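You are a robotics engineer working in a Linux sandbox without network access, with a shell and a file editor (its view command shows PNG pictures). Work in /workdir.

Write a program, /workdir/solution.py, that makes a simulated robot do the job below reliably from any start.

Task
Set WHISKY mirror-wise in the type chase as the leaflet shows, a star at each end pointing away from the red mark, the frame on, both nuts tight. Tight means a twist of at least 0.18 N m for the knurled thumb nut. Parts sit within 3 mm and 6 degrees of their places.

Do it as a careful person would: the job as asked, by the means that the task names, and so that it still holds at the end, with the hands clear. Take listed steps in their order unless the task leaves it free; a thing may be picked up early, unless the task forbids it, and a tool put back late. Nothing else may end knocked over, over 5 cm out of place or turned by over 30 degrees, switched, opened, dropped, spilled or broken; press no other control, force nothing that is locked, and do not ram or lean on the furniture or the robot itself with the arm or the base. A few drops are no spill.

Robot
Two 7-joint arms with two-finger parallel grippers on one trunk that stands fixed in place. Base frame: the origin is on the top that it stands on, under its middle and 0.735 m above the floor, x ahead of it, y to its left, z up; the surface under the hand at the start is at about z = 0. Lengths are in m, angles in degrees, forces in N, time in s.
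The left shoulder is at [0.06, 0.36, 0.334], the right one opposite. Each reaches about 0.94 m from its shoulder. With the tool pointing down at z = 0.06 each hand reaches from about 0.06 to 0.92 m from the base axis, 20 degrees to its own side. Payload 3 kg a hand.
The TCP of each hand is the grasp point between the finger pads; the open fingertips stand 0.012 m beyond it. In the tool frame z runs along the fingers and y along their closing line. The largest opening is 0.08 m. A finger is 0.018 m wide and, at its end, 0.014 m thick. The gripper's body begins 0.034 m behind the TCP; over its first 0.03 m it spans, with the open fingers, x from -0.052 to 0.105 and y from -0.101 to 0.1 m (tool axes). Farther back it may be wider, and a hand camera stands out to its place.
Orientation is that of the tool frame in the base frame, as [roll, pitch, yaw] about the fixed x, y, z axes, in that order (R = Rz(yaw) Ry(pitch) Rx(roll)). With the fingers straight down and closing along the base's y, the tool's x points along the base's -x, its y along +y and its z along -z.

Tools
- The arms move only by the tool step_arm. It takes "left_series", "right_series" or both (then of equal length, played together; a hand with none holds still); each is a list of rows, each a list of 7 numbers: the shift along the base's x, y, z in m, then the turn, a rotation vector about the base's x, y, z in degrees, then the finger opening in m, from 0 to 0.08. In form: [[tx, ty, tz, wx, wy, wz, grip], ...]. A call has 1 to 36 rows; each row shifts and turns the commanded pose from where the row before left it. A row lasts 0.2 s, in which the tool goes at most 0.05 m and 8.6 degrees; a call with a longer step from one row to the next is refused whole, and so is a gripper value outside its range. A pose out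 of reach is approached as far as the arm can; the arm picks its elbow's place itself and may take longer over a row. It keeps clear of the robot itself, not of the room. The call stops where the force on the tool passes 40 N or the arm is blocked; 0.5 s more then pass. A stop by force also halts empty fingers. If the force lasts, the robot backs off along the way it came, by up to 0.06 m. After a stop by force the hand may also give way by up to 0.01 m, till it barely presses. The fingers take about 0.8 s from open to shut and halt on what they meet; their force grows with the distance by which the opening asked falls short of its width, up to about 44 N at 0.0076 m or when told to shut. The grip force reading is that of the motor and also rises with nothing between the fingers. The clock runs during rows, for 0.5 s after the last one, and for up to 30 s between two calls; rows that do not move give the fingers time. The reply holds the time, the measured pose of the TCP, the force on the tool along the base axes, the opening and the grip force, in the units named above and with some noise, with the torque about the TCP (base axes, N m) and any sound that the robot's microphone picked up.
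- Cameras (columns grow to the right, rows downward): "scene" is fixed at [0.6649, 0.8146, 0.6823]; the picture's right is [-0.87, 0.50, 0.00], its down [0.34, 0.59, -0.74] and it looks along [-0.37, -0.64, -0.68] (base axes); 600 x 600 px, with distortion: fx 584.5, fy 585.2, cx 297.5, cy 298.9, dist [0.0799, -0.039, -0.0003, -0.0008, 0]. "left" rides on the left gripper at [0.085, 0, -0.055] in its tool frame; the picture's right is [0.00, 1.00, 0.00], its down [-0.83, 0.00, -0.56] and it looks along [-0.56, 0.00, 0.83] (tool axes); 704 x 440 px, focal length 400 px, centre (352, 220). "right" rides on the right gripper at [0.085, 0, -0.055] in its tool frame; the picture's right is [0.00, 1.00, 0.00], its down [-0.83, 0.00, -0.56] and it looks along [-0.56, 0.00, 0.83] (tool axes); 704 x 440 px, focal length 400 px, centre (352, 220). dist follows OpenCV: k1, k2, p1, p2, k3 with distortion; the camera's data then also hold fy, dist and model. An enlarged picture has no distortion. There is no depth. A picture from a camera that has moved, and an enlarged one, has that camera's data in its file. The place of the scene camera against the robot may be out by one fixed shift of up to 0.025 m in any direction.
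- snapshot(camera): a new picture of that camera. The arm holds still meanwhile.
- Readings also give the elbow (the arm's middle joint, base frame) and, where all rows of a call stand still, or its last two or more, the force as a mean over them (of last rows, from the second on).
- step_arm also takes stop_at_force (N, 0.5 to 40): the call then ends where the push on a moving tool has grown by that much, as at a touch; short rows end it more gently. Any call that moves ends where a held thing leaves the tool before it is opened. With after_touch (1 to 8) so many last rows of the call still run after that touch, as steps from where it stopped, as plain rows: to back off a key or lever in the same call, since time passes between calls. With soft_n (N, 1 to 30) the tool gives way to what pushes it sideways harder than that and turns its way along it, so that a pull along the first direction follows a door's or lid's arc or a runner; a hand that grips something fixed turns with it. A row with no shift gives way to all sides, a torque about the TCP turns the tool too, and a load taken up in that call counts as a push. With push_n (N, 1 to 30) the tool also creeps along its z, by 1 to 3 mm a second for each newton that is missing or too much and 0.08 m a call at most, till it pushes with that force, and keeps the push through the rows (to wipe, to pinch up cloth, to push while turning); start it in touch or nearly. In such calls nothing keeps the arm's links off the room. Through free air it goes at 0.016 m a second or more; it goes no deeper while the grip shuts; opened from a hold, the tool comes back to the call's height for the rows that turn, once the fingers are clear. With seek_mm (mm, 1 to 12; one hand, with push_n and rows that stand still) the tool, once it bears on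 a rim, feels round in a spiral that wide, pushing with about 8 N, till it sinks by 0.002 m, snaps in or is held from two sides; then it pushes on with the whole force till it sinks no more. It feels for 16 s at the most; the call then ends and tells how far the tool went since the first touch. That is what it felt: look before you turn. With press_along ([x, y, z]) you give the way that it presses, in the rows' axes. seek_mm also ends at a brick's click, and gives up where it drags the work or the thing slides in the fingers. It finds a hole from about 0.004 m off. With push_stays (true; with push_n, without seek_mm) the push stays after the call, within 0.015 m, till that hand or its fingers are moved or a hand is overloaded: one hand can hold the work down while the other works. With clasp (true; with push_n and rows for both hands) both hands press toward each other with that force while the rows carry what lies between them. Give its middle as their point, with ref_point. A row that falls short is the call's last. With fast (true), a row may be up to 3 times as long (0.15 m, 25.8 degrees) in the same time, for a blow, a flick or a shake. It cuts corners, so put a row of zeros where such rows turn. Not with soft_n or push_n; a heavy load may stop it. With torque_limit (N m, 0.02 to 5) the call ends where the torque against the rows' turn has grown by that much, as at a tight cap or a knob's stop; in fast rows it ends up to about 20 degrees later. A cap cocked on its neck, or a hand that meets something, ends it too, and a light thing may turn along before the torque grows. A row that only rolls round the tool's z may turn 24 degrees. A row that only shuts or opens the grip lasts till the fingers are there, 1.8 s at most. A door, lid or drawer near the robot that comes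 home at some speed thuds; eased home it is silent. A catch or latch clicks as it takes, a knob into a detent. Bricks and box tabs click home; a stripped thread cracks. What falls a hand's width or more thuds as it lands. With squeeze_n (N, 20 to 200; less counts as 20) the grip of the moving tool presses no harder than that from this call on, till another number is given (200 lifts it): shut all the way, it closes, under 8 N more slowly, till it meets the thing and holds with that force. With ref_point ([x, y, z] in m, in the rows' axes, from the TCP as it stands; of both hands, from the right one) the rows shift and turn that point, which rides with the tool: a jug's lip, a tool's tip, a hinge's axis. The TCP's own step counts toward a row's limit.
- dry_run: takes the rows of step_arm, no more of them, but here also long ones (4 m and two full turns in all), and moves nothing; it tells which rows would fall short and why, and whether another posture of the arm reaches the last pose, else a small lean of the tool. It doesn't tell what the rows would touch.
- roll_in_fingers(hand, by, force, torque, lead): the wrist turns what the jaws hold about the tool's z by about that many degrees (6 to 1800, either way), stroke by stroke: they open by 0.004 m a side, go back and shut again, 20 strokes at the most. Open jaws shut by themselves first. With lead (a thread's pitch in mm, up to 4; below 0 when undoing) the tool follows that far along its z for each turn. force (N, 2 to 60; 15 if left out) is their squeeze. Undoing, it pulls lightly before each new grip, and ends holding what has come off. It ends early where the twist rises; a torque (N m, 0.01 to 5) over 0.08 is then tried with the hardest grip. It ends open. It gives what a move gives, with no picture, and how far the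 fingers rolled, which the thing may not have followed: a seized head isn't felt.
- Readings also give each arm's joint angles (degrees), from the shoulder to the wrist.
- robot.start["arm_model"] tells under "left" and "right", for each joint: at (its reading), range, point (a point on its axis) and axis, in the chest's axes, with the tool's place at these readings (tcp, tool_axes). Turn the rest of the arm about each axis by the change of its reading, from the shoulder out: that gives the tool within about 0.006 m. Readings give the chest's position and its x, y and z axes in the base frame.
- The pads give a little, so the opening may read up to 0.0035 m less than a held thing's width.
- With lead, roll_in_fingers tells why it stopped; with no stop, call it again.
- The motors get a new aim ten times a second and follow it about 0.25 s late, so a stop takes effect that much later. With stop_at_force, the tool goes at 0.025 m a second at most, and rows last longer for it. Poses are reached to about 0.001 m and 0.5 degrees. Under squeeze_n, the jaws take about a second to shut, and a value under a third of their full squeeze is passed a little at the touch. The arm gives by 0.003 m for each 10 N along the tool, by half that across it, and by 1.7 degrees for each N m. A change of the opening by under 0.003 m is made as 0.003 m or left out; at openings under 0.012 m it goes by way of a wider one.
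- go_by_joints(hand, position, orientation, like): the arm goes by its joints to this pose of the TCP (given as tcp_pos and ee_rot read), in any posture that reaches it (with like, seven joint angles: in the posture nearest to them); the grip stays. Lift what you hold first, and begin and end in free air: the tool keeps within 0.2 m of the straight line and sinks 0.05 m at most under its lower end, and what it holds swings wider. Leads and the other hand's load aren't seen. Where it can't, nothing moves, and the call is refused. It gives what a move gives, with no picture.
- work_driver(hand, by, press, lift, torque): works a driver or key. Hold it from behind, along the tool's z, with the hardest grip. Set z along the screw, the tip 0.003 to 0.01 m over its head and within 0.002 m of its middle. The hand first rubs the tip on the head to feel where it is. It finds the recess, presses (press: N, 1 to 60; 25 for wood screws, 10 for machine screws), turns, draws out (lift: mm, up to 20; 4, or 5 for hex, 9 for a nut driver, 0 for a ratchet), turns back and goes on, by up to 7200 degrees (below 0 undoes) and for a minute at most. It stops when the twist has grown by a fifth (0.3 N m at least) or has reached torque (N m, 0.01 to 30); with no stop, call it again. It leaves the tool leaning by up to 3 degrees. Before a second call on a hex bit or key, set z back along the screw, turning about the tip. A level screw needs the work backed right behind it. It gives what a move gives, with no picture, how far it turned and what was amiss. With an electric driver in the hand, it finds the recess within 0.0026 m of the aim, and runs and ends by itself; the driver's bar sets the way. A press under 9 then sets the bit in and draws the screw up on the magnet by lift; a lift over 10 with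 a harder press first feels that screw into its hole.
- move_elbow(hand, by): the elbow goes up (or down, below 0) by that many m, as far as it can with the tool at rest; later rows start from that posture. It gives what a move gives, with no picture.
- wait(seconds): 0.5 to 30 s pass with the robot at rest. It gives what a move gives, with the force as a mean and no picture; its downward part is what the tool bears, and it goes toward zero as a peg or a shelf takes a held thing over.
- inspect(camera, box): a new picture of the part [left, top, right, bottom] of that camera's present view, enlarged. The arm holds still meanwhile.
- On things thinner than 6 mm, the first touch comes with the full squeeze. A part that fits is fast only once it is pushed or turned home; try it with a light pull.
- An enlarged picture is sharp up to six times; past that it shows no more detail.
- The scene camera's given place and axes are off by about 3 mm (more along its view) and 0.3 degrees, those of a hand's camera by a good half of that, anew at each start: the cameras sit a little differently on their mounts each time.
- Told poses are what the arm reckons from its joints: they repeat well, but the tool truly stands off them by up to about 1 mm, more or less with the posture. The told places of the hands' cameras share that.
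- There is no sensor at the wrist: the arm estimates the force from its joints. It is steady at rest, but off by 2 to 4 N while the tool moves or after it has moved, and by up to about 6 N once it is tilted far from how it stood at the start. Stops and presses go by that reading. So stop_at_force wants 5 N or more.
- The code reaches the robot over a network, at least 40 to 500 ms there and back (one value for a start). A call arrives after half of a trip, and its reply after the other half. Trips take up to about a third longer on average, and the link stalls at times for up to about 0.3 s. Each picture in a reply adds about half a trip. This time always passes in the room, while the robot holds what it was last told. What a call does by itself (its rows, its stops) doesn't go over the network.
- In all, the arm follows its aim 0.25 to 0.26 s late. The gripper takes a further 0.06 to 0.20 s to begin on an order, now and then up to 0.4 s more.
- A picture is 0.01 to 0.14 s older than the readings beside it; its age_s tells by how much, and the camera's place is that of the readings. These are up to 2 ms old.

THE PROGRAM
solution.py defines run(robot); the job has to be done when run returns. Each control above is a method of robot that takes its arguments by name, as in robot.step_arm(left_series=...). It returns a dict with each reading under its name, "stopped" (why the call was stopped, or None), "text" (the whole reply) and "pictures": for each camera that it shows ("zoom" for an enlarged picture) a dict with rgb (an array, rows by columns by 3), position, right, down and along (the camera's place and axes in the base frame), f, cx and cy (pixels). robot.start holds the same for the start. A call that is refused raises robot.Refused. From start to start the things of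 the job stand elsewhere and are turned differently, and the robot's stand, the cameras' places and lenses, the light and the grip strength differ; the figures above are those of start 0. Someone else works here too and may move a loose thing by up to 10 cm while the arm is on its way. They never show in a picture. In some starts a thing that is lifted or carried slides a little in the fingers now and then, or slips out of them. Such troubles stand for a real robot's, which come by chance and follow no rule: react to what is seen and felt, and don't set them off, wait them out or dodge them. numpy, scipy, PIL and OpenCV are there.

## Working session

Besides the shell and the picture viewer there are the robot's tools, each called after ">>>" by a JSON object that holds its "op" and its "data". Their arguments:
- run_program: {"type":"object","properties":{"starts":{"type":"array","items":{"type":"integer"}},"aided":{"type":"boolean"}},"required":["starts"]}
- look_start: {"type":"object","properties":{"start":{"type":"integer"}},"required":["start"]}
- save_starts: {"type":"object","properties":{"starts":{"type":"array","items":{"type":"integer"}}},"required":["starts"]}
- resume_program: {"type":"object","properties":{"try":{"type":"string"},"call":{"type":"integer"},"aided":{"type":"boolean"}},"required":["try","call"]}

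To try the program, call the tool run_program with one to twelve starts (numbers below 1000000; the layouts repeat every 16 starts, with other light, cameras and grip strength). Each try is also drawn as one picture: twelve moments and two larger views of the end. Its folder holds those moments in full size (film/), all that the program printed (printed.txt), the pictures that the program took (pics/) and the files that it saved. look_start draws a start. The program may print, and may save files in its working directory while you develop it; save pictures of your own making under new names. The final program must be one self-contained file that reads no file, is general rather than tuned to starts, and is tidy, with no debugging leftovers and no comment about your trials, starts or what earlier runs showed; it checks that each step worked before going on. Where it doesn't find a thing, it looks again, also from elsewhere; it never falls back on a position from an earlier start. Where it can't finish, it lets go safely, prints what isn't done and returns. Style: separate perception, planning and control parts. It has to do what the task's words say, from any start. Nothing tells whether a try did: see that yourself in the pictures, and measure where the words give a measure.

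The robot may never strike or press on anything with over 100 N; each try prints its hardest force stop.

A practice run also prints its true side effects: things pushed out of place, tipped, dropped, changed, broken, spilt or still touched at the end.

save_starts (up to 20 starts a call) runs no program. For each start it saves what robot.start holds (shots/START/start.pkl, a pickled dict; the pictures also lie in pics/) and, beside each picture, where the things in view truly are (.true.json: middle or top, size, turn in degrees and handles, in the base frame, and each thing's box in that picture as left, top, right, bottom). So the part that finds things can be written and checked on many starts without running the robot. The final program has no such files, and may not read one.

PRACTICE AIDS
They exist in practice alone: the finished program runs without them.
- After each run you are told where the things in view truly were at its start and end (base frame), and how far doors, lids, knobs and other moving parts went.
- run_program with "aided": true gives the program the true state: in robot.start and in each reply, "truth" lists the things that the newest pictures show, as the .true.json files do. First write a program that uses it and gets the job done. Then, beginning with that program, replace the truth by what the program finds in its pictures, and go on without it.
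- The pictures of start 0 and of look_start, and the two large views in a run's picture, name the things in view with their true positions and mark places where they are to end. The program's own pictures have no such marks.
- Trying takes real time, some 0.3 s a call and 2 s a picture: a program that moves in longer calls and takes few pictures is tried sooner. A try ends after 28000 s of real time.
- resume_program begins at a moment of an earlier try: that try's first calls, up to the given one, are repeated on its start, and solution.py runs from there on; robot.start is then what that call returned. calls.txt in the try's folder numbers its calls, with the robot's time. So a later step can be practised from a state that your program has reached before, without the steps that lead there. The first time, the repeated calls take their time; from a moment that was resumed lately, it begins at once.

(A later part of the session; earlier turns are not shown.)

```bash
cd /workdir; sed -n 330,820p src/b_perception.py
```

```text
    mount, pose, hidden = views[0].mount, chase.pose, all_boxes(members_of(chase))
    for spread in ((10, 10, 8, 0.5, 0.5, 1.5), (4, 4, 3, 0.5, 0.5, 0.5)):
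        for view in views:
            view.mount = mount
        fits = [fit_edges([view], Part("chase", pose), spread, hidden) for view in views]
        if min(fit.support[1] for fit in fits) < 0.3:
            return None
        mount, pose = adjust_mount(fits, pose, mount)
    return mount, pose


# ---- Finding things in pictures from above

def peaks_of(image, radius, least, most=60):
    """Rows and columns of an image's local maxima, highest first."""
    top = cv2.dilate(image, np.ones((2 * radius + 1,) * 2, np.uint8))
    rows, columns = np.nonzero((image == top) & (image > least))
    order = np.argsort(-image[rows, columns])[:most]
    return list(zip(rows[order], columns[order]))


def filled(outline, yaw, half, step):
    """A turned outline, drawn smoothly on a square grid."""
    size, fine = 2 * half + 1, 8
    points = transform(pose_of(yaw=yaw), [(x, y, 0) for x, y in outline])[:, :2]
    canvas = np.zeros((size * fine, size * fine), np.uint8)
    corners = (points / step + half + 0.5) * fine - 0.5
    cv2.fillPoly(canvas, [np.rint(corners * 16).astype(np.int32)], 255, shift=4)
    return cv2.resize(canvas, (size, size), interpolation=cv2.INTER_AREA).astype(np.float32) / 255


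def oblong(length, width, x=0.0, y=0.0):
    return [(x + sx * length / 2, y + sy * width / 2)
            for sx, sy in ((-1, -1), (1, -1), (1, 1), (-1, 1))]


@lru_cache(maxsize=None)
def glyph_bank():
    """Each glyph on its black top at every turn, on a 1 mm grid, ready for correlation."""
    labels, patterns, masks = [], [], []
    for kind, outline in GLYPHS.items():
        for yaw in range(0, PERIOD.get(kind, 360), 6):
            mask = filled(oblong(TYPE_WIDTH[kind] - 1.5, BODY_DEPTH - 1), yaw, 17, 1.0).ravel()
            pattern = cv2.GaussianBlur(filled(outline, yaw, 17, 1.0), (0, 0), 0.7).ravel()
            pattern = pattern - pattern @ mask / mask.sum()
            labels.append((kind, yaw))
            patterns.append(pattern * mask / np.sqrt(pattern ** 2 @ mask))
            masks.append(mask)
    return labels, np.array(patterns), np.array(masks)


def read_glyph(view, x, y, base=0.0, reach=5):
    """The type that best explains the picture round a place; it stands at the height base."""
    grid = grid_on(pose_of(x, y, base + GLYPH_TOP - 0.7), 17 + reach, 17 + reach, 1.0)
    colours, valid = view.rectify(grid)
    grey = np.sqrt(colours[..., :2].mean(axis=2))
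    patches = sliding_window_view(grey - grey.mean(), (35, 35)).reshape(-1, 35 * 35)
    labels, patterns, masks = glyph_bank()
    spread = patches ** 2 @ masks.T - (patches @ masks.T) ** 2 / masks.sum(axis=1)
    scores = patches @ patterns.T / np.sqrt(spread + 0.05 * masks.sum(axis=1))
    place, best = np.unravel_index(scores.argmax(), scores.shape)
    row, column = divmod(place, 2 * reach + 1)
    whole = valid[row + 9:row + 26, column + 9:column + 26].all()
    kind, yaw = labels[best]
    return Part(kind, pose_of(x + column - reach, y + row - reach, base, yaw=yaw),
                float(scores[place, best]) * whole)


def ground_of(view, z, step):
    """A grid at the height z that covers the near part of what a view shows."""
    size = np.array(view.image.shape[1::-1])
    rays = (np.array([(0, 0), (1, 0), (0, 1), (1, 1)]) * size - view.centre) / view.focal
    rays = np.column_stack([rays, np.ones(4)]) @ view.pose[:3, :3].T
    eye = view.pose[:3, 3]
    fall = np.maximum(-rays[:, 2:], np.linalg.norm(rays[:, :2], axis=1, keepdims=True) / 1.6)
    reach = rays[:, :2] * (eye[2] - z) / fall
    low, high = reach.min(axis=0), reach.max(axis=0)
    return grid_on(pose_of(*(eye[:2] + (low + high) / 2), z), *((high - low) / 2 + 2 * step), step)


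def disc(radius, inner=-1.0):
    span = np.arange(-int(radius), int(radius) + 1)
    distance = np.hypot(*np.meshgrid(span, span))
    shape = ((distance <= radius) & (distance > inner)).astype(np.float32)
    return shape / shape.sum()


def mean_over(image, kernel):
    return cv2.filter2D(image, -1, kernel, borderType=cv2.BORDER_REPLICATE)


def find_types(view, base=0.0):
    """The upright types in a view."""
    grid = ground_of(view, base + GLYPH_TOP - 0.7, 1.0)
    colours, valid = view.rectify(grid)
    level = np.log(colours[..., :2].mean(axis=2) + 8)
    detail = np.abs(level - cv2.GaussianBlur(level, (0, 0), 2.0))
    busy = mean_over(np.minimum(detail, 0.3), disc(8)) * valid
    found = [read_glyph(view, *grid[spot][:2], base) for spot in peaks_of(busy, 5, 0.05)]
    fits = [(part, fit_edges([view], part, (1.5, 1.5, 0, 0, 0, 5), blur=0.35))
            for part in distinct(found) if part.score > 0.72]
    return [Part(part.kind, fit.pose, part.score + fit.support[:2].mean())
            for part, fit in fits if fit.support[:2].min() > 0.38]


def tints(colours):
    """How much bluer and how much redder than the wooden top each colour is."""
    red, green, blue = np.moveaxis(np.log(colours + 4), -1, 0)
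    return blue - red, red - green


def find_nuts(view, base=0.0):
    """The nuts in a view: even grey discs with a dark bore and an edge all round."""
    grid = ground_of(view, base + NUT_HEIGHT, 1.0)
    colours, valid = view.rectify(grid)
    level = np.log(colours.mean(axis=2) + 8)
    ring = disc(10.5, 5.0)
    face = mean_over(level, ring)
    rough = np.sqrt(np.maximum(mean_over(level ** 2, ring) - face ** 2, 0))
    bore = face - mean_over(level, disc(2.0))
    grey = (mean_over(tints(colours)[0], ring) > -0.55) & (bore > 0.6) & (rough < 0.25)
    score = bore / (rough + 0.08) * grey * (mean_over(valid.astype(np.float32), disc(12)) > 0.97)
    found = []
    for spot in peaks_of(score.astype(np.float32), 8, 2.0, 8):
        guess = Part("nut", pose_of(*grid[spot][:2], base))
        fit = fit_edges([view], guess, (1.5, 1.5, 0, 0, 0, 0), blur=0.6)
        found.append(Part("nut", fit.pose, float(fit.support[:2].min())))
    return distinct([part for part in found if part.score > 0.5])


def is_upside_down(views, part):
    """Whether what was taken for an upright nut shows its collar."""
    return part.kind == "nut" and fit_edges(
        views, Part("collar", part.pose), (1, 1, 0, 0, 0, 0), blur=0.5).support[:2].mean() > 0.28


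def distinct(parts, gap=12.0):
    """Of the parts found at one place, the best."""
    kept = []
    for part in sorted(parts, key=lambda part: -part.score):
        if all(apart(part.pose, other.pose) > gap for other in kept):
            kept.append(part)
    return kept


def top_view(views, z, step, boxes=()):
    """The views joined on a level grid; each cell comes from the steepest view of it."""
    corners = np.vstack([ground_of(view, z, 50).reshape(-1, 3) for view in views])
    low, high = corners.min(axis=0), corners.max(axis=0)
    grid = grid_on(pose_of(*(low + high) / 2), *((high - low) / 2)[:2], step)
    joined, nearest = np.zeros(grid.shape, np.float32), np.full(grid.shape[:2], np.inf)
    for view in views:
        colours, valid = view.rectify(grid, boxes)
        slant = np.linalg.norm(grid[..., :2] - view.pose[:2, 3], axis=-1) / view.pose[2, 3]
        better = valid & (slant < nearest)
        joined[better], nearest[better] = colours[better], slant[better]
    return grid, joined, np.isfinite(nearest)


def find_shape(grid, likeness, valid, inside, outside, turns):
    """Where outlines lie best: likeness is to be high in the one set and low in the other."""
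    step = np.linalg.norm(grid[0, 1] - grid[0, 0])
    half = int(np.linalg.norm(np.vstack(inside + outside), axis=1).max() / step) + 1
    signed = ((likeness - 0.5) * valid).astype(np.float32)
    best, pose = -np.inf, None
    for yaw in turns:
        high, low = (sum(filled(outline, yaw, half, step) for outline in outlines)
                     for outlines in (inside, outside))
        score = cv2.filter2D(signed, -1, high / high.sum() - low / low.sum(),
                             borderType=cv2.BORDER_CONSTANT)
        spot = np.unravel_index(score.argmax(), score.shape)
        if score[spot] > best:
            best, pose = float(score[spot]), pose_of(*grid[spot][:2], yaw=yaw)
    return pose, best


def material_maps(views, z, step=3.0, boxes=()):
    """A level grid, where it is seen, and how grey, how red and how light each cell is."""
    grid, colours, valid = top_view(views, z, step, boxes)
    cool, red = tints(colours)
    light = np.log(colours.mean(axis=2) + 4)
    warm = valid & (cool <= np.median(cool[valid]))
    cool, red, light = (image - np.median(image[warm]) for image in (cool, red, light))
    return grid, valid, np.clip((cool - 0.2) / 0.3, 0, 1), np.clip((red - 0.12) / 0.18, 0, 1), light


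def find_chase(views):
    """The chase: a grey bar with a tab on one side and the red mark on the other."""
    grid, valid, grey, _, _ = material_maps(views, CHASE[2])
    length, width = CHASE[:2]
    inside = [oblong(length - 6, 6, y=side * (width / 2 - 4)) for side in (-1, 1)]
    outside = [oblong(length, 8, y=side * (width / 2 + 8)) for side in (-1, 1)]
    outside += 3 * [oblong(8, width, x=side * (length / 2 + 8)) for side in (-1, 1)]
    inside += 3 * [oblong(8, width - 6, x=side * (length / 2 - 6)) for side in (-1, 1)]
    pose, score = find_shape(grid, grey, valid, inside, outside, range(0, 180, 3))
    fit = fit_edges(views, Part("chase", pose), (6, 6, 0, 0, 0, 2.5), blur=0.6)
    poses = [fit.pose, fit.pose @ pose_of(yaw=180)]
    marks = [redness(views, transform(pose, [(0, -24.5, CHASE[2])])) for pose in poses]
    if score < 0.45 or abs(marks[0] - marks[1]) < 0.3:
        return None
    return Part("chase", poses[int(np.argmax(marks))], score)


def confirm(views, part, spread, boxes=(), least=0.36):
    """A part at its corrected pose if it is about where it is thought to be, or None."""
    fit = fit_edges(views, part, spread, boxes, blur=0.6)
    return replace(part, pose=fit.pose) if fit.support[:2].mean() > least else None


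def find_in_place(views, part, boxes):
    """A part at its corrected pose if it sits about at its place in the chase, or None."""
    if part.kind == "nut":
        return confirm(views, Part("nut", raised(part.pose, 3)), (1, 1, 4, 1, 1, 0), boxes, 0.6)
    if part.kind == "frame":
        return confirm(views, part, (3, 2, 0, 0, 0, 1), boxes, 0.6)
    for view in views:
        glyph = read_glyph(view, *part.pose[:3, 3], reach=6)
        if (glyph.kind == part.kind and glyph.score > 0.72
                and min(turn_between(pose, part.pose) for pose in twins_of(glyph)) < 10):
            return confirm(views, part, (6, 2, 0, 0, 0, 3), boxes, 0.3)
    return None


def redness(views, points):
    """The mean redness at some points, over the views that show them."""
    seen = [tints(view.sample(view.project(points)[0][None]))[1][0][view.shows(points)]
            for view in views]
    seen = np.concatenate(seen)
    return float(seen.mean()) if len(seen) else 0.0


def find_frame(views, leaflet):
    """The frame: an orange bar with a long window, on its rest or on the top.

    Its score tells how well it fits as lying flat.
    """
    length, width = FRAME[:2]
    inside = [oblong(length - 4, 7, y=side * 16.5) for side in (-1, 1)]
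    inside += [oblong(36, width - 4, x=side * 111) for side in (-1, 1)]
    outside = [oblong(length, 8, y=side * (width / 2 + 9)) for side in (-1, 1)]
    outside += 3 * [oblong(8, width, x=side * (length / 2 + 9)) for side in (-1, 1)]
    found = []
    for base in (REST[2], 0.0):
        grid, valid, _, red, _ = material_maps(views, base + FRAME[2], boxes=boxes_of(leaflet))
        pose, score = find_shape(grid, red, valid, inside, outside, range(0, 180, 3))
        if score > 0.4:
            guess = Part("frame", raised(pose, base))
            fit = fit_edges(views, guess, (8, 8, 0, 0, 0, 2.5), blur=0.6)
            found.append(Part("frame", fit.pose, fit.support[:2].mean()))
    return max(found, key=lambda part: part.score, default=None)


def find_leaflet(views):
    """The leaflet, by the line along which its white sheet stands on the wood."""
    grid, valid, grey, _, light = material_maps(views, 0.0, 4.0)
    paper = grey * np.clip((light + 0.6) / 0.3, 0, 1)
    inside = [oblong(LEAFLET_WIDTH - 10, 10, y=8)]
    outside = [oblong(LEAFLET_WIDTH, 12, y=-3)]
    outside += 3 * [oblong(24, 10, x=side * (LEAFLET_WIDTH / 2 + 22), y=9) for side in (-1, 1)]
    pose, score = find_shape(grid, paper, valid, inside, outside, range(0, 360, 3))
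    if score < 0.5:
        return None
    fit = fit_edges(views, Part("leaflet", pose), (12, 2, 0, 0, 0, 1.5), blur=1.0)
    return Part("leaflet", fit.pose, score)


# ---- Finding things that have fallen, and may lie in any way

class Outlines:
    """The edges in a view that the known parts do not explain."""
    DIRECTIONS = 12

    def __init__(self, view, known):
        self.view = view
        level = 16 * np.sqrt(view.image + 8)
        slopes = np.stack([cv2.Sobel(level, cv2.CV_32F, *order) for order in ((1, 0), (0, 1))])
        channel = np.linalg.norm(slopes, axis=0).argmax(axis=2)[None, ..., None]
        dx, dy = np.take_along_axis(slopes, channel, axis=3)[..., 0]
        least = max(16.0, 3 * np.median(np.hypot(dx, dy)))
        edges = cv2.Canny(np.int16(dx), np.int16(dy), least, 1.8 * least, L2gradient=True)
        for part in known:
            if part.kind == "chase":    # things may lie on it, so only its own lines are wiped
                for pixel in view.project(transform(part.pose, edges_of("chase")[:, :3]))[0]:
                    cv2.circle(edges, np.clip(pixel, -9, 9999).astype(int), 4, 0, -1)
            else:
                for box in boxes_of(part):
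                    pixels = np.clip(view.project(corners_of(box, 2.0))[0], -9999, 9999)
                    cv2.fillConvexPoly(edges, cv2.convexHull(pixels.astype(np.int32)), 0)
        self.edges, self.angle = edges > 0, np.arctan2(dx, -dy)
        self.distances = np.array([cv2.distanceTransform(
            np.uint8(~self.edges | (np.abs(np.cos(self.angle - angle)) < 0.95)), cv2.DIST_L2, 3)
            for angle in np.arange(self.DIRECTIONS) * np.pi / self.DIRECTIONS], np.float16)

    def clutter(self, grid):
        """At points of a level grid: how much edge lies round them in the rarer direction."""
        spread = 14 * self.view.focal / self.view.pose[2, 3] / 4
        waves = self.edges[..., None] * np.dstack([np.ones_like(self.angle), np.cos(2 * self.angle),
                                                   np.sin(2 * self.angle)])
        waves = cv2.resize(waves, None, fx=0.25, fy=0.25, interpolation=cv2.INTER_AREA)
        waves = cv2.GaussianBlur(waves, (0, 0), spread)
        amount = waves[..., 0] - np.linalg.norm(waves[..., 1:], axis=2)
        pixels = (self.view.project(grid)[0] / 4).astype(np.float32)
        return cv2.remap(amount, pixels, None, cv2.INTER_LINEAR)

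    def match(self, rows, poses, blur):
        """For each pose of a wire model: how much of it lies on edges, and how much is in view."""
        local = (inverse(self.view.pose) @ poses).astype(np.float32)
        points, way, facing = (local[:, :3, :3] @ np.float32(rows[:, i:i + 3].T) for i in (0, 3, 6))
        points += local[:, :3, 3:]
        depth = points[:, 2]
        rays = points / depth[:, None]
        tangent = way[:, :2] - rays[:, :2] * way[:, 2:]
        weight = np.clip(-4 * np.sum(facing * rays, axis=1), 0, 1) * np.linalg.norm(tangent, axis=1)
        angle = np.arctan2(tangent[:, 1], tangent[:, 0])
        direction = np.rint(angle / np.pi * self.DIRECTIONS).astype(int)
        column, row = (np.clip(np.rint(rays[:, i] * self.view.focal + self.view.centre[i]), 0,
                               self.edges.shape[1 - i] - 1).astype(int) for i in (0, 1))
        miss = self.distances[direction % self.DIRECTIONS, row, column] * depth / self.view.focal
        return np.sum(weight / (1 + (miss / blur) ** 2), axis=1), weight.sum(axis=1)


def middle_of(kind):
    return np.array([0, 0, {"frame": FRAME[2], "nut": NUT_HEIGHT}.get(kind, GLYPH_TOP) / 2])


def jolted(poses, kind, shift, turn, random):
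    """Poses moved by chance; each turns about the part's middle."""
    result, middle = poses.copy(), middle_of(kind)
    size = random.random((len(poses), 1)) + 0.15
    turns = Rotation.from_rotvec(random.normal(size=(len(poses), 3)) * size * turn, degrees=True)
    result[:, :3, :3] = poses[:, :3, :3] @ turns.as_matrix()
    result[:, :3, 3] += (poses - result)[:, :3, :3] @ middle
    result[:, :3, 3] += random.normal(size=(len(poses), 3)) * size * shift
    return result


def search_pose(outlines, kind, poses):
    """From many guesses, climb to the pose that lays most of a part's outline on edges."""
    random, rows = np.random.default_rng(0), edges_all_round(kind)
    turn = np.array([4.0, 0.7, 0.7]) if kind == "frame" else 4.0

    def rate(poses, blur):
        hit, seen = np.sum([one.match(rows, poses, blur) for one in outlines], axis=0)
        lowest = (poses[:, 2, :3] @ rows[:, :3].T).min(axis=1) + poses[:, 2, 3]
        return hit - (0.4 + 0.1 * np.maximum(-2 - lowest, 0)) * seen

    for count, blur in zip((160, 120, 90, 60, 40, 25, 12, 6, 3),
                           (3, 2.5, 2, 1.6, 1.3, 1, 0.8, 0.7, 0.7)):
        poses = poses[np.argsort(-rate(poses, blur))[:count]]
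        for _ in range(2):
            broods = np.repeat(poses, 600 // count + 6, 0)
            broods = jolted(broods, kind, 0.6 * blur, turn * blur, random).reshape(count, -1, 4, 4)
            broods = np.concatenate([poses[:, None], broods], axis=1)
            scores = rate(broods.reshape(-1, 4, 4), blur).reshape(count, -1)
            poses = broods[range(count), scores.argmax(axis=1)]
    return poses[rate(poses, blur).argmax()]


def guesses_at(kind, spot, count=4000):
    """Poses by chance round a spot. Half of a small part's poses lie square on some side."""
    random = np.random.default_rng(0)
    if kind == "frame":
        turns = Rotation.from_euler("xyz", random.normal(
            (0, 0, yaw_of(spot)), (20, 8, 2), (count, 3)), degrees=True).as_matrix()
    else:
        sides = 90 * random.integers(4, size=(count, 2))
        angles = np.column_stack([sides, 360 * random.random(count)])
        turns = Rotation.from_euler("zxz", angles, degrees=True).as_matrix()
        turns[::2] = Rotation.random(count // 2, random_state=0).as_matrix()
    middles = np.column_stack([random.normal(spot[:2, 3], 5, (count, 2)),
                               random.uniform(5, 60, count)])
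    poses = np.tile(np.eye(4), (count, 1, 1))
    poses[:, :3, :3], poses[:, :3, 3] = turns, middles - turns @ middle_of(kind)
    return poses


def fit_fallen(outlines, kind, spot, known):
    """The way for a part to lie at a spot that best explains the three nearest views."""
    near = sorted(outlines, key=lambda one: (not one.view.shows(spot[:3, 3], border=30),
                                             apart(one.view.pose, spot)))[:3]
    part = Part(kind, search_pose(near, kind, guesses_at(kind, spot)))
    views = [one.view for one in near]
    fit = fit_edges(views, part, (1.5, 1.5, 1.5, 2, 2, 2), all_boxes(known), blur=0.6)
    return Part(kind, fit.pose, fit.support[:3].mean(), fallen=True)


def find_fallen_frame(views, known, flat):
    """The frame as it leans or lies on something, if that fits better than lying flat."""
    part = fit_fallen([Outlines(view, known) for view in views], "frame", flat.pose, known)
    differs = tilt_of(part.pose) > 3 or abs(part.pose[2, 3] - flat.pose[2, 3]) > 4
    return part if differs and part.score > flat.score + 0.1 else flat


def find_fallen(views, known, wanted, least):
    """Types and nuts, counted by their kinds, at places where the views show something unknown."""
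    outlines = [Outlines(view, known) for view in views]
    chase = next(part.pose for part in known if part.kind == "chase")
    grid = grid_on(at_height(chase, 18), 500, 400, 3.0)
    seen = np.array([view.shows(grid, border=30) for view in views])
    clutter = np.sum([one.clutter(grid) for one in outlines] * seen, axis=0)
    clutter = np.float32(clutter / (seen.sum(axis=0) + 0.3))
    candidates, found = [], []
    for peak, kind in product(peaks_of(clutter, 5, 0.01, len(wanted) + 7), wanted):
        candidates.append(fit_fallen(outlines, kind, pose_of(*grid[peak]), known))
        candidates[-1].score += 4 * min(clutter[peak], 0.05)
    for part in sorted(candidates, key=lambda part: -part.score):
        lacking = wanted[part.kind] > sum(other.kind == part.kind for other in found)
        middle, *others = (one.pose @ pose_of(*middle_of(one.kind)) for one in (part, *found))
        if lacking and part.score > least and all(apart(middle, other) > 15 for other in others):
            found.append(part)
    return found


# ---- Measuring from close by

def measure_chase(view, chase, hidden, with_members):
    """The exact pose of the chase, or None if it is not about where it is thought to be.

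    Few of its own edges tell where it lies lengthwise, so the fewer of them are found, the less
    it is shifted that way.
    """
    if not with_members:
        chase, hidden = Part("chase", chase.pose), hidden + all_boxes(members_of(chase))
    for lengthwise in (4, 1.5, 0):
        fit = fit_edges([view], chase, (lengthwise, 4, 1.5, 0, 0, 1.5), hidden)
        shift = abs((inverse(chase.pose) @ fit.pose)[0, 3])
        if with_members or shift < 10 * fit.support[0] - 1.5:
            break
    return fit.pose if fit.support[1] > 0.3 else None


def measure_upright(view, part):
    """The exact pose of an upright part, or None if it is not about where it is thought to be."""
    if part.kind == "frame":
        return measure_frame(view, part.pose)
    guess, spread = part, (12, 12, 0, 0, 0, 0)
    if part.kind in GLYPHS:
        guess, spread = read_glyph(view, *part.pose[:2, 3], reach=12), (2, 2, 0, 0, 0, 6)
        guess.pose = min(twins_of(guess), key=lambda pose: turn_between(pose, part.pose))
        if guess.kind != part.kind or guess.score < 0.6 or turn_between(guess.pose, part.pose) > 15:
            return None
    fit = fit_edges([view], guess, spread)
    return fit.pose if min(fit.support[:2]) > 0.25 and max(fit.support[:2]) > 0.4 else None


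def best_fit(view, kind, guesses, spread, boxes=()):
    """The best of the fits that begin at several poses."""
    fits = [fit_edges([view], Part(kind, guess), spread, boxes) for guess in guesses]
    return max(fits, key=lambda fit: fit.support[0] + 4 * fit.support[1])


def measure_frame(view, pose):
    """The frame as it lies flat, or None. Only a close look tells whether it is on its rest."""
    fit = best_fit(view, "frame", [at_height(pose, z) for z in (REST[2], 0)], (10, 10, 0, 0, 0, 2))
    return fit.pose if fit.support[0] > 0.25 and fit.support[1] > 0.45 else None


def measure_fallen(view, part, boxes):
    """The exact pose of a fallen part, or None. One view does not tell its height; that is kept."""
    fit = fit_edges([view], part, (4, 4, 4, 2, 2, 2), boxes, blur=0.5)
    if fit.support[:3].mean() < 0.3:
        return None
    was, now = (transform(pose, middle_of(part.kind)) for pose in (part.pose, fit.pose))
    sight = now - view.pose[:3, 3]
    return pose_of(*now - was + sight * (was - now)[2] / sight[2]) @ part.pose


def measure_held(view, tool, held):
    """The pose of a held part in the tool's axes, or None if it is not seen there.

    It may slide and turn between the pads, and the long frame may swing far about them.
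    """
    spread, least, wider, slips = np.array((4, 1.5, 4, 0, 4, 0)), 0.3, 2.5, [np.eye(4)]
    if held.kind == "frame":
        spread, least, wider = np.array((4, 1.5, 2, 0.5, 3, 1)), 0.55, 1.2
        slips = [pose_of(z=z, pitch=pitch) for z in range(-16, 5, 4) for pitch in range(-24, 25, 3)]
    if abs(held.pose[1, 1]) < 0.7:
        spread = spread[[1, 0, 2, 4, 3, 5]]
    fit = fit_edges([view], Part(held.kind, tool @ held.pose), spread)
    if min(fit.support[:2]) <= least:
        fit = best_fit(view, held.kind, [tool @ slip @ held.pose for slip in slips], wider * spread)
    return inverse(tool) @ fit.pose if min(fit.support[:2]) > least else None


def is_seated(view, pose, chase):
    """Whether the frame lies at a pose on the chase, rather than askew or caught higher up."""
    fit = best_fit(view, "frame", [raised(pose, z) for z in (0, 4, 8, 12)], (3, 2, 2, 0, 0, 1),
                   all_boxes([chase, *members_of(chase)]))
    return fit.support[1] > 0.6 and abs(fit.pose[2, 3] - pose[2, 3]) < 3
```

```bash
cd /workdir; cat src/e_job.py
```

```text
# ======================================================================================
# The job
# ======================================================================================

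# Where a hand waits: its bearing and distance from the shoulder, and its height.
PARKING = {"left": (50.0, 420.0, 450.0), "right": (25.0, 330.0, 480.0)}

# Places for a hand's camera, high over the top: the hand, x, y, heading and pitch. The first
# four are always visited, the others while something is missing.
SURVEY = [("left", 380, 270, -45, 0), ("left", 260, 150, -45, CAMERA_DOWN),
          ("left", 380, 270, -45, CAMERA_DOWN), ("left", 500, 390, -45, CAMERA_DOWN),
          ("left", 370, 540, 20, CAMERA_DOWN), ("right", 250, -60, 55, CAMERA_DOWN),
          ("right", 290, 200, 70, CAMERA_DOWN), ("left", 580, 500, 15, CAMERA_DOWN),
          ("left", 200, 640, 60, CAMERA_DOWN)]
TRIES = 7
NUT_OPENING = 2 * NUT_RADIUS + 7
TIGHT, FIRM = 0.2, 0.35    # N m: the twist that a nut must bear, and the one that it is then given
JAMMED = 0.5               # N m, as the arm reads it while it turns


class Job:
    def __init__(self, robot):
        readings = dict(robot.start)
        self.hands = {side: Hand(robot, side, readings) for side in ("left", "right")}
        self.arms = {side: hand.arm for side, hand in self.hands.items()}
        self.scene = Scene([arm.shoulder for arm in self.arms.values()])
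        self.hand = self.hands["right"]    # the hand at work
        self.doubts, self.Refused = [], robot.Refused

    def missing(self):
        """The parts that are not yet in the chase, each at its place there."""
        return plan_members()[len(self.scene.chase.members) if self.scene.chase else 0:]

    # ---- Getting about

    def travel(self, goal, then=()):
        """Go to a pose by a free way, from which the arm can also go on to some further poses."""
        hand = self.hand
        routes = plan_routes(hand.arm, self.scene, hand.pose, hand.read("joint angles")[6], goal,
                             max(hand.width, hand.opening), hand.held)
        for legs in routes:
            if hand.can_follow([pose for leg in legs for pose in leg[1:]] + list(then)):
                return hand.go_by(legs)
        raise NoWay(f"the {hand.side} hand has no free way")

    def park(self):
        bearing, radius, height = PARKING[self.hand.side]
        spot = pose_of(*self.hand.arm.shoulder[:2], height, yaw=bearing) @ pose_of(x=radius)
        self.travel(tool_pose(spot[:3, 3], bearing))

    def use(self, side):
        """Make room for one hand by parking the other."""
        if self.hand.side != side:
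            self.park()
            self.hand = self.hands[side]
        return self.hand

    # ---- Looking

    def survey(self):
        """Look over the top till all that is still needed has been found."""
        scene, views, found = self.scene, [], []
        for place in SURVEY:
            with suppress(NoWay):
                side, x, y, heading, pitch = place
                hand = self.use(side)
                hand.opening = 80.0
                self.travel(camera_over(x, y, 450, heading, pitch))
                views.append(hand.look_sharply() if pitch else hand.look())
                found += find_types(views[-1]) + find_nuts(views[-1]) if pitch else []
            if len(views) == 4:
                scene.loose = []
            if len(views) == 4 or len(views) > 4 and not (scene.chase and scene.leaflet):
                self.locate_fixtures(views)
            if len(views) >= 4 and scene.chase and scene.leaflet:
                self.take_stock(views, found, 0.7 if place == SURVEY[-1] else 0.8)
                if not self.lost():
                    break
        if len(views) < 4:
            raise Setback("the top could not be looked over")
        if not (scene.chase and scene.leaflet):
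            raise Setback("the chase or the leaflet was not found")
        scene.standing += [part.pose[:2, 3] for part in scene.loose if not part.fallen]

    def lost(self):
        """The kinds of the parts that are still needed and are not known to lie anywhere."""
        return (Counter(part.kind for part in self.missing())
                - Counter(part.kind for part in self.scene.loose))

    def locate_fixtures(self, views):
        """Find the leaflet and the chase. The next part may have dropped into its place there."""
        scene = self.scene
        members = scene.chase.members if scene.chase else ()
        chase = confirm(views, scene.chase, (6, 6, 0, 0, 0, 2.5)) if members else None
        chase = chase or find_chase(views)
        scene.leaflet = scene.leaflet or find_leaflet(views)
        if chase:
            scene.chase = chase = replace(chase, members=members)
            for part in self.missing()[:1]:
                part = find_in_place(views, Part(part.kind, chase.pose @ part.pose), scene.boxes())
                if part:
                    chase.members += (Part(part.kind, inverse(chase.pose) @ part.pose),)

    def take_stock(self, views, found, least):
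        """Note where the loose parts are. A fallen one needs some least score to be believed."""
        scene = self.scene
        sharp = [view for view in views[1:] if view.calibrated]
        scene.loose = [part for part in scene.loose if part.kind == "frame"]
        scene.loose += [part for part in distinct(scene.strangers(found))
                        if not is_upside_down(views, part)]
        frame = find_frame(views, scene.leaflet) if self.lost()["frame"] else None
        if frame:
            scene.rest = scene.rest or Part("rest", at_height(frame.pose, 0))
            scene.loose.append(find_fallen_frame(sharp, scene.parts(), frame) if sharp else frame)
        wanted = self.lost() - Counter(["frame"])
        if sharp and wanted:
            scene.loose += find_fallen(sharp, scene.parts(), wanted, least)

    def calibrate(self, side):
        """Find how the camera sits on a hand, from looks at the chase as the wrist turns."""
        hand, chase, views = self.use(side), self.scene.chase, []
        for tool in plan_looks(hand.arm, chase.pose):
            self.travel(tool)
            views.append(hand.look())
        found = calibrate(views, chase)
        if found is None:
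            raise Setback("the chase is not where it was")
        hand.mount, chase.pose = found
        hand.calibrated = True

    def measure_chase(self, view, with_members=False):
        """The chase's pose as the arm reckons it in its present posture."""
        hidden = boxes_of(self.hand.load()) if self.hand.held else []
        pose = measure_chase(view, self.scene.chase, hidden, with_members)
        if pose is None:
            raise Setback("the chase is not where it was")
        self.scene.chase.pose = at_height(pose, 0)
        return pose

    def measure_load(self, view):
        """Find how the held part sits in the fingers."""
        held = self.hand.held
        pose = measure_held(view, self.hand.pose, held)
        if pose is None:
            raise Setback(f"the {held.kind} has moved in the fingers")
        held.pose = pose

    def measure_member(self, view, chase, member, spread, least=0.3):
        """Correct a part's pose in the chase; the answer is whether it was seen there."""
        others = tuple(other for other in self.scene.chase.members if other is not member)
        holder = Part("chase", chase, members=others)
        hidden = all_boxes([holder, *members_of(holder)])
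        fit = fit_edges([view], Part(member.kind, chase @ member.pose), spread, hidden)
        if fit.support[1] > least:
            member.pose = inverse(chase) @ fit.pose
        return fit.support[1] > least

    def check_way_down(self, view, tool, opening):
        """Make sure that nothing has been put where the hand is about to go."""
        strangers = self.scene.strangers(find_types(view) + find_nuts(view))
        if gap_between(transform(tool, hand_points(round(opening))), all_boxes(strangers)) < 2:
            raise Setback("something has been moved into the hand's way")

    # ---- Taking parts

    def take(self, part, grasp):
        hand, grip = self.use(grasp.side), grasp.grip
        if not hand.calibrated:
            self.calibrate(grasp.side)
        hand.opening = grip.opening
        tool = grasp.pose @ grip.aim
        self.travel(at_height(tool, HOVER), then=[tool])
        view = hand.look()
        pose = (measure_fallen(view, part, self.scene.boxes(but=[part])) if part.fallen
                else measure_upright(view, Part(part.kind, grasp.pose)))
        if pose is None:
            raise Setback(f"the {part.kind} is not where it was")
        part.pose, tool = pose, pose @ grip.aim
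        self.check_way_down(view, tool, hand.opening)
        hand.follow([[hand.pose, at_height(tool, max(70, tool[2, 3] + 25))]])
        if not hand.feel_to(tool, 5.0, 10.0):
            hand.settle(tool, 0.4, 0.6, 2)
        elif not part.fallen or hand.pose[2, 3] > tool[2, 3] + 4:
            raise Setback(f"the fingers met something beside the {part.kind}")
        hand.shut()
        if not (hand.width > 5 if part.fallen else -3.0 < hand.width - grip.width < 1.5):
            hand.open(grip.opening)
            raise Setback(f"the fingers did not get the {part.kind}")
        hand.held = Part(part.kind, inverse(grip.hold), fallen=part.fallen)
        hand.held_width = min(hand.width, grip.width)
        self.scene.loose.remove(part)
        hand.lift()

    def carry_to_free_spot(self, place):
        """Bring the load over a spot where it can be left; the answer is the tool's pose there."""
        hand = self.hand
        for tool in plan_set_downs(self.arms, self.scene, hand.side, hand.held, place):
            with suppress(NoWay):
                self.travel(at_height(tool, HOVER), then=[tool])
                return tool
        raise Stuck(f"there is no room to set the {hand.held.kind} down")

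    def set_down(self, place=None):
        """Leave the load on a free spot, from which it can be taken straight to its place."""
        hand, held = self.hand, self.hand.held
        for _ in range(3):
            hand.lift()
            with suppress(Setback):
                self.measure_load(hand.look())
            tool = self.carry_to_free_spot(place)
            force = 8.0 + abs(pitch_of(tool)) / 12    # a tipped hand reads its force less well
            if not (hand.feel_to(raised(tool, 12), 5.0, force)
                    and hand.feel_to(raised(tool, 12), 2.0, force + 4)):
                break
            self.scene.loose.append(Part("obstacle", pose_of(*tool[:2, 3])))
        hand.feel_to(raised(tool, -1.0), 2.0, force)
        if held.fallen:
            self.scene.tried.append(tool)
        else:
            self.scene.loose.append(standing(held, hand.pose))
        hand.open(hand.width + 16)
        hand.lift()

    def take_any(self, kind, place):
        """Take a part of some kind, or else one that is in its way.

        The answer is whether it can go to the place as it is held.
        """
        for part, grasp in plan_pick(self.arms, self.scene, kind, place):
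            with suppress(NoWay):
                self.take(part, grasp)
                return grasp.direct
        raise Setback(f"no {kind} was found that a hand can take")

    def fetch(self, kind, place):
        """Get a part into a hand, and bring it over its place in the chase."""
        for _ in range(5):
            if self.take_any(kind, place):
                tool = self.scene.chase.pose @ place @ inverse(self.hand.held.pose)
                with suppress(NoWay):
                    self.travel(at_height(tool, HOVER), then=[tool])
                    return self.hand
            held = self.hand.held
            self.set_down(place if held.kind == kind else None)
            if held.fallen:
                self.survey()
        raise Setback(f"the {kind} could not be taken squarely")

    def aim(self, place):
        """Look at the load and at the chase; the answer is the tool's pose that seats the load."""
        view, held = self.hand.look(), self.hand.held
        self.measure_load(view)
        if not is_well_held(held.kind, inverse(held.pose)):
            raise Setback(f"the {held.kind} has slid in the fingers")
        chase = self.measure_chase(view, with_members=held.kind == "frame")
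        return chase @ place @ inverse(held.pose)

    def shifted(self, tool, x=0.0, y=0.0, z=0.0):
        """A pose moved along the chase's axes."""
        return pose_of(*self.scene.chase.pose[:3, :3] @ (x, y, z)) @ tool

    def let_go(self, place):
        """Release the load, and check from above that it sits in its place."""
        hand, chase, member = self.hand, self.scene.chase, Part(self.hand.held.kind, place)
        hand.open(hand.width + 14)
        hand.lift()
        view = hand.look()
        if member.kind == "frame":
            sits = is_seated(view, chase.pose @ place, chase)
        else:
            sits = self.measure_member(view, self.measure_chase(view), member, (6, 2, 0, 0, 0, 3))
        if not sits:
            raise Setback(f"the {member.kind} does not sit in its place")
        chase.members += (member,)

    # ---- The steps

    def set_type(self, kind, place):
        """Lower a type beside its neighbour, and slide it up against it."""
        index = len(self.scene.chase.members)
        hand, rim = self.fetch(kind, place), CHASE[2] - POCKET_FLOOR + 2.5
        gap = 0.6 if index == len(LINE) - 1 else 2.0
        slack = 0.0
        if index:
            slack = max(slack, (slot_of(index - 1) - self.scene.chase.members[-1].pose)[0, 3])
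        if hand.feel_to(self.shifted(self.aim(place), x=-4.0 - slack, z=rim), 5.0):
            raise Setback(f"the {kind} met something over the chase")
        for number in range(4):
            tool = self.aim(place)
            if number or slack > gap:
                hand.feel_to(self.shifted(tool, x=0.7, z=rim), 0.6)    # this closes up the line
            hand.feel_to(self.shifted(tool, x=-gap, z=rim), 1.0)
            hand.settle(self.shifted(tool, x=-gap, z=rim), 0.4)
            hand.feel_to(self.shifted(tool, x=-gap, z=1.5), 1.5)
            if number and hand.pose[2, 3] > tool[2, 3] + 5:
                hand.seek(2.0)
            if hand.pose[2, 3] < tool[2, 3] + 5:
                return self.seat_type(place, tool, gap)
            hand.lift(tool[2, 3] + rim + 1)
        raise Setback(f"the {kind} does not go into the pocket")

    def seat_type(self, place, tool, gap):
        """Square a type up in the pocket, slide it to its place, and let it go."""
        hand = self.hand
        height = hand.pose[2, 3] - tool[2, 3]
        height = 1.5 if abs(height - 1.5) < 0.4 else height + 1.0    # clear of the floor
        hand.settle(self.shifted(tool, x=-gap, z=height), 0.25, rounds=6)
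        hand.feel_to(self.shifted(tool, x=1.0 if gap > 1 else -gap, z=height - 0.8), 0.6)
        self.let_go(place)

    def look_at_line(self):
        hand, chase = self.hand, self.scene.chase
        hand.opening = 80.0
        tools = [tool_pose(chase.pose[:3, 3], yaw_of(chase.pose) + turn) for turn in (0, 180)]
        self.travel(at_height(max(tools, key=hand.arm.room) @ pose_of(x=FRAME_GRIP_X), HOVER + 10))
        return hand.look()

    def measure_line(self):
        """Measure the types, which the frame has to pass."""
        view = self.look_at_line()
        pose = self.measure_chase(view)
        for index, member in enumerate(self.scene.chase.members):
            member.pose = slot_of(index) @ pose_of(x=-0.5)
            self.measure_member(view, pose, member, (1.5, 1.5, 0, 0, 0, 3), least=0.45)

    def set_frame(self, place):
        self.measure_line()
        hand, over = self.fetch("frame", place), POCKET_FLOOR + GLYPH_TOP - FRAME_SEAT
        if hand.feel_to(raised(self.aim(place), over + 3), 5.0):
            raise Setback("the frame met something over the chase")
        for along in (0, 0, -0.5, 0.5, -1, 1):
            tool = self.shifted(self.aim(place), x=along)
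            hand.settle(raised(tool, over), 0.2, 0.15, 8)
            if not hand.feel_to(raised(tool, 3), 1.5):
                hand.feel_to(raised(tool, -0.5), 0.6)
            if hand.pose[2, 3] < tool[2, 3] + 1.5:
                return self.let_go(place)
            hand.feel_to(raised(tool, over + 1), 3.0, 20.0)
        raise Setback("the frame does not go over the types")

    def put_on_nut(self, place):
        """Lower a nut over a stud till it bears on the thread, and give it a first turn."""
        hand, over = self.fetch("nut", place), STUD_TOP - NUT_SEAT
        if hand.feel_to(raised(self.aim(place), over + 16), 5.0):
            raise Setback("the nut met something over the chase")
        for _ in range(3):
            tool = self.aim(place)
            chase = tool @ hand.held.pose @ inverse(place)
            hand.feel_to(raised(tool, over + 1.5), 4.0)
            hand.settle(raised(tool, over + 1.5), 0.3, 1.0, 3)
            hand.feel_to(raised(tool, 3), 1.0, 6.0)
            if hand.pose[2, 3] > tool[2, 3] + over - 4.5:
                hand.seek(3.0)
            self.measure_load(hand.look())
            nut = Part("nut", inverse(chase) @ hand.load().pose)
            if apart(nut.pose, place) < 6 and nut.pose[2, 3] < STUD_TOP - 4:
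                hand.twist(STROKE / 2, 8.0, JAMMED, sink=0.5)
                hand.open(NUT_OPENING)
                nut.pose = at_height(place, nut.pose[2, 3])
                self.face_nut(nut)
                self.scene.chase.members += (nut,)
                return
            hand.lift(tool[2, 3] + over + 16)
        raise Setback("the nut does not go over the stud")

    def face_nut(self, nut):
        """Set the open fingers round a nut on its stud; the answer is its height over its seat."""
        hand, chase = self.hand, self.scene.chase
        heading = min((yaw_of(chase.pose) + turn for turn in (0, 180)),
                      key=lambda heading: abs(wrap(heading - heading_of(hand.pose))))
        hand.follow([[hand.pose, tool_pose(hand.pose[:3, 3], heading)]])
        view = hand.look()
        if not self.measure_member(view, self.measure_chase(view), nut, (0.5, 0.5, 3, 1, 1, 0)):
            raise Setback("the nut is not on its stud")
        nut.pose = pose_of(np.sign(nut.pose[0, 3]) * STUD_X, 0, nut.pose[2, 3])
        hand.feel_to(tool_pose((chase.pose @ nut.pose)[:3, 3] + (0, 0, NUT_GRIP), heading), 1.0)
        return nut.pose[2, 3] - NUT_SEAT

    def run_nut_down(self, nut):
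        """Turn a nut with a light grip till it is near its seat, pressing on it if it idles."""
        hand, height, idle, sink = self.hand, self.face_nut(nut), 0, 1.0
        start = heading_of(hand.pose) + STROKE / 2
        while height > 1.3 and idle < 3:
            count = int(np.clip(round((height - 0.9) / NUT_PITCH * 360 / STROKE), 2, 5))
            for stroke in range(count):
                hand.regrip(start, NUT_OPENING, rise=sink * (stroke > 0))
                if hand.twist(STROKE, 8.0 if sink else 16.0, JAMMED, sink):
                    break
            hand.open(NUT_OPENING)
            before, height = height, self.face_nut(nut)
            idle = idle + 1 if before - height < 0.08 * count else 0
            sink = 1.0 * (idle > 0)
        if height > 2.0:
            raise Setback("the nut does not run down its stud")

    def tighten_nut(self):
        """Run the newest nut down, and tighten it with the hardest grip."""
        nut, chase = self.scene.chase.members[-1], self.scene.chase
        if apart(self.hand.pose, chase.pose @ nut.pose) > 5:
            side, tool = plan_nut_grip(self.arms, chase.pose @ nut.pose)
            self.use(side).opening = NUT_OPENING
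            self.travel(at_height(tool, HOVER), then=[tool])
        self.run_nut_down(nut)
        hand = self.hand
        start = tool_pose(hand.pose[:3, 3], heading_of(hand.pose) + STROKE / 2 - 2)

        def stroke(torque):
            hand.follow([[hand.pose, start]])
            return hand.tighten(STROKE - 5, torque)

        tight = any(stroke(TIGHT) for _ in range(14))
        tight = stroke(FIRM) or stroke(FIRM) or tight
        if not tight or self.face_nut(nut) > 1.5:
            self.doubts.append("a nut may not be tight")
        hand.lift()

    def fit(self, count):
        """Bring the next part to its place, unless the chase already holds so many."""
        if len(self.scene.chase.members) >= count:
            return
        part = self.missing()[0]
        if part.kind == "frame":
            self.set_frame(part.pose)
        elif part.kind == "nut":
            self.put_on_nut(part.pose)
        else:
            self.set_type(part.kind, part.pose)

    def check_work(self):
        """See once more that the types and the frame are in their places."""
        view = self.look_at_line()
        pose = self.measure_chase(view, with_members=True)
        for member in self.scene.chase.members[:len(LINE) + 1]:
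            least = 0.5 if member.kind == "frame" else 0.3
            if not self.measure_member(view, pose, member, (2, 1.5, 0, 0, 0, 1), least):
                self.doubts.append(f"the {member.kind} may not be in its place")

    # ---- The whole

    def recover(self):
        """After a setback: free the hand, and see anew where everything is."""
        if self.hand.held:
            self.set_down()
        self.hand.open(max(self.hand.opening, self.hand.width + 8))
        self.hand.lift()
        self.survey()

    def attempt(self, step, *arguments):
        for number in range(TRIES):
            try:
                if number:
                    self.recover()
                return step(*arguments)
            except (Setback, self.Refused) as setback:
                print(f"Setback: {setback}.")
        raise Stuck("too many setbacks")

    def leave(self):
        """Let go of any load where it can stand, and take the hand away."""
        with suppress(Setback, Stuck, self.Refused):
            if self.hand.held:
                self.set_down()
        with suppress(Setback, self.Refused):
            self.hand.lift()
            self.park()

    def do(self):
        steps = [("finding the parts", self.survey),
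                 ("checking the camera", self.calibrate, "left")]
        for count, part in enumerate(plan_members(), 1):
            steps += [(f"fitting part {count} ({part.kind})", self.fit, count)]
            steps += [(f"tightening part {count}", self.tighten_nut)] * (part.kind == "nut")
        steps += [("checking the work", self.check_work)]
        try:
            while steps:
                self.attempt(*steps[0][1:])
                steps.pop(0)
        except Stuck as reason:
            self.doubts.append(f"{reason}; not done: {', '.join(step[0] for step in steps)}")
        self.leave()
        print(f"Unfinished: {'; '.join(self.doubts)}." if self.doubts else
              "Done: the line is set, the frame is on and both nuts are tight.")


def run(robot):
    Job(robot).do()
```

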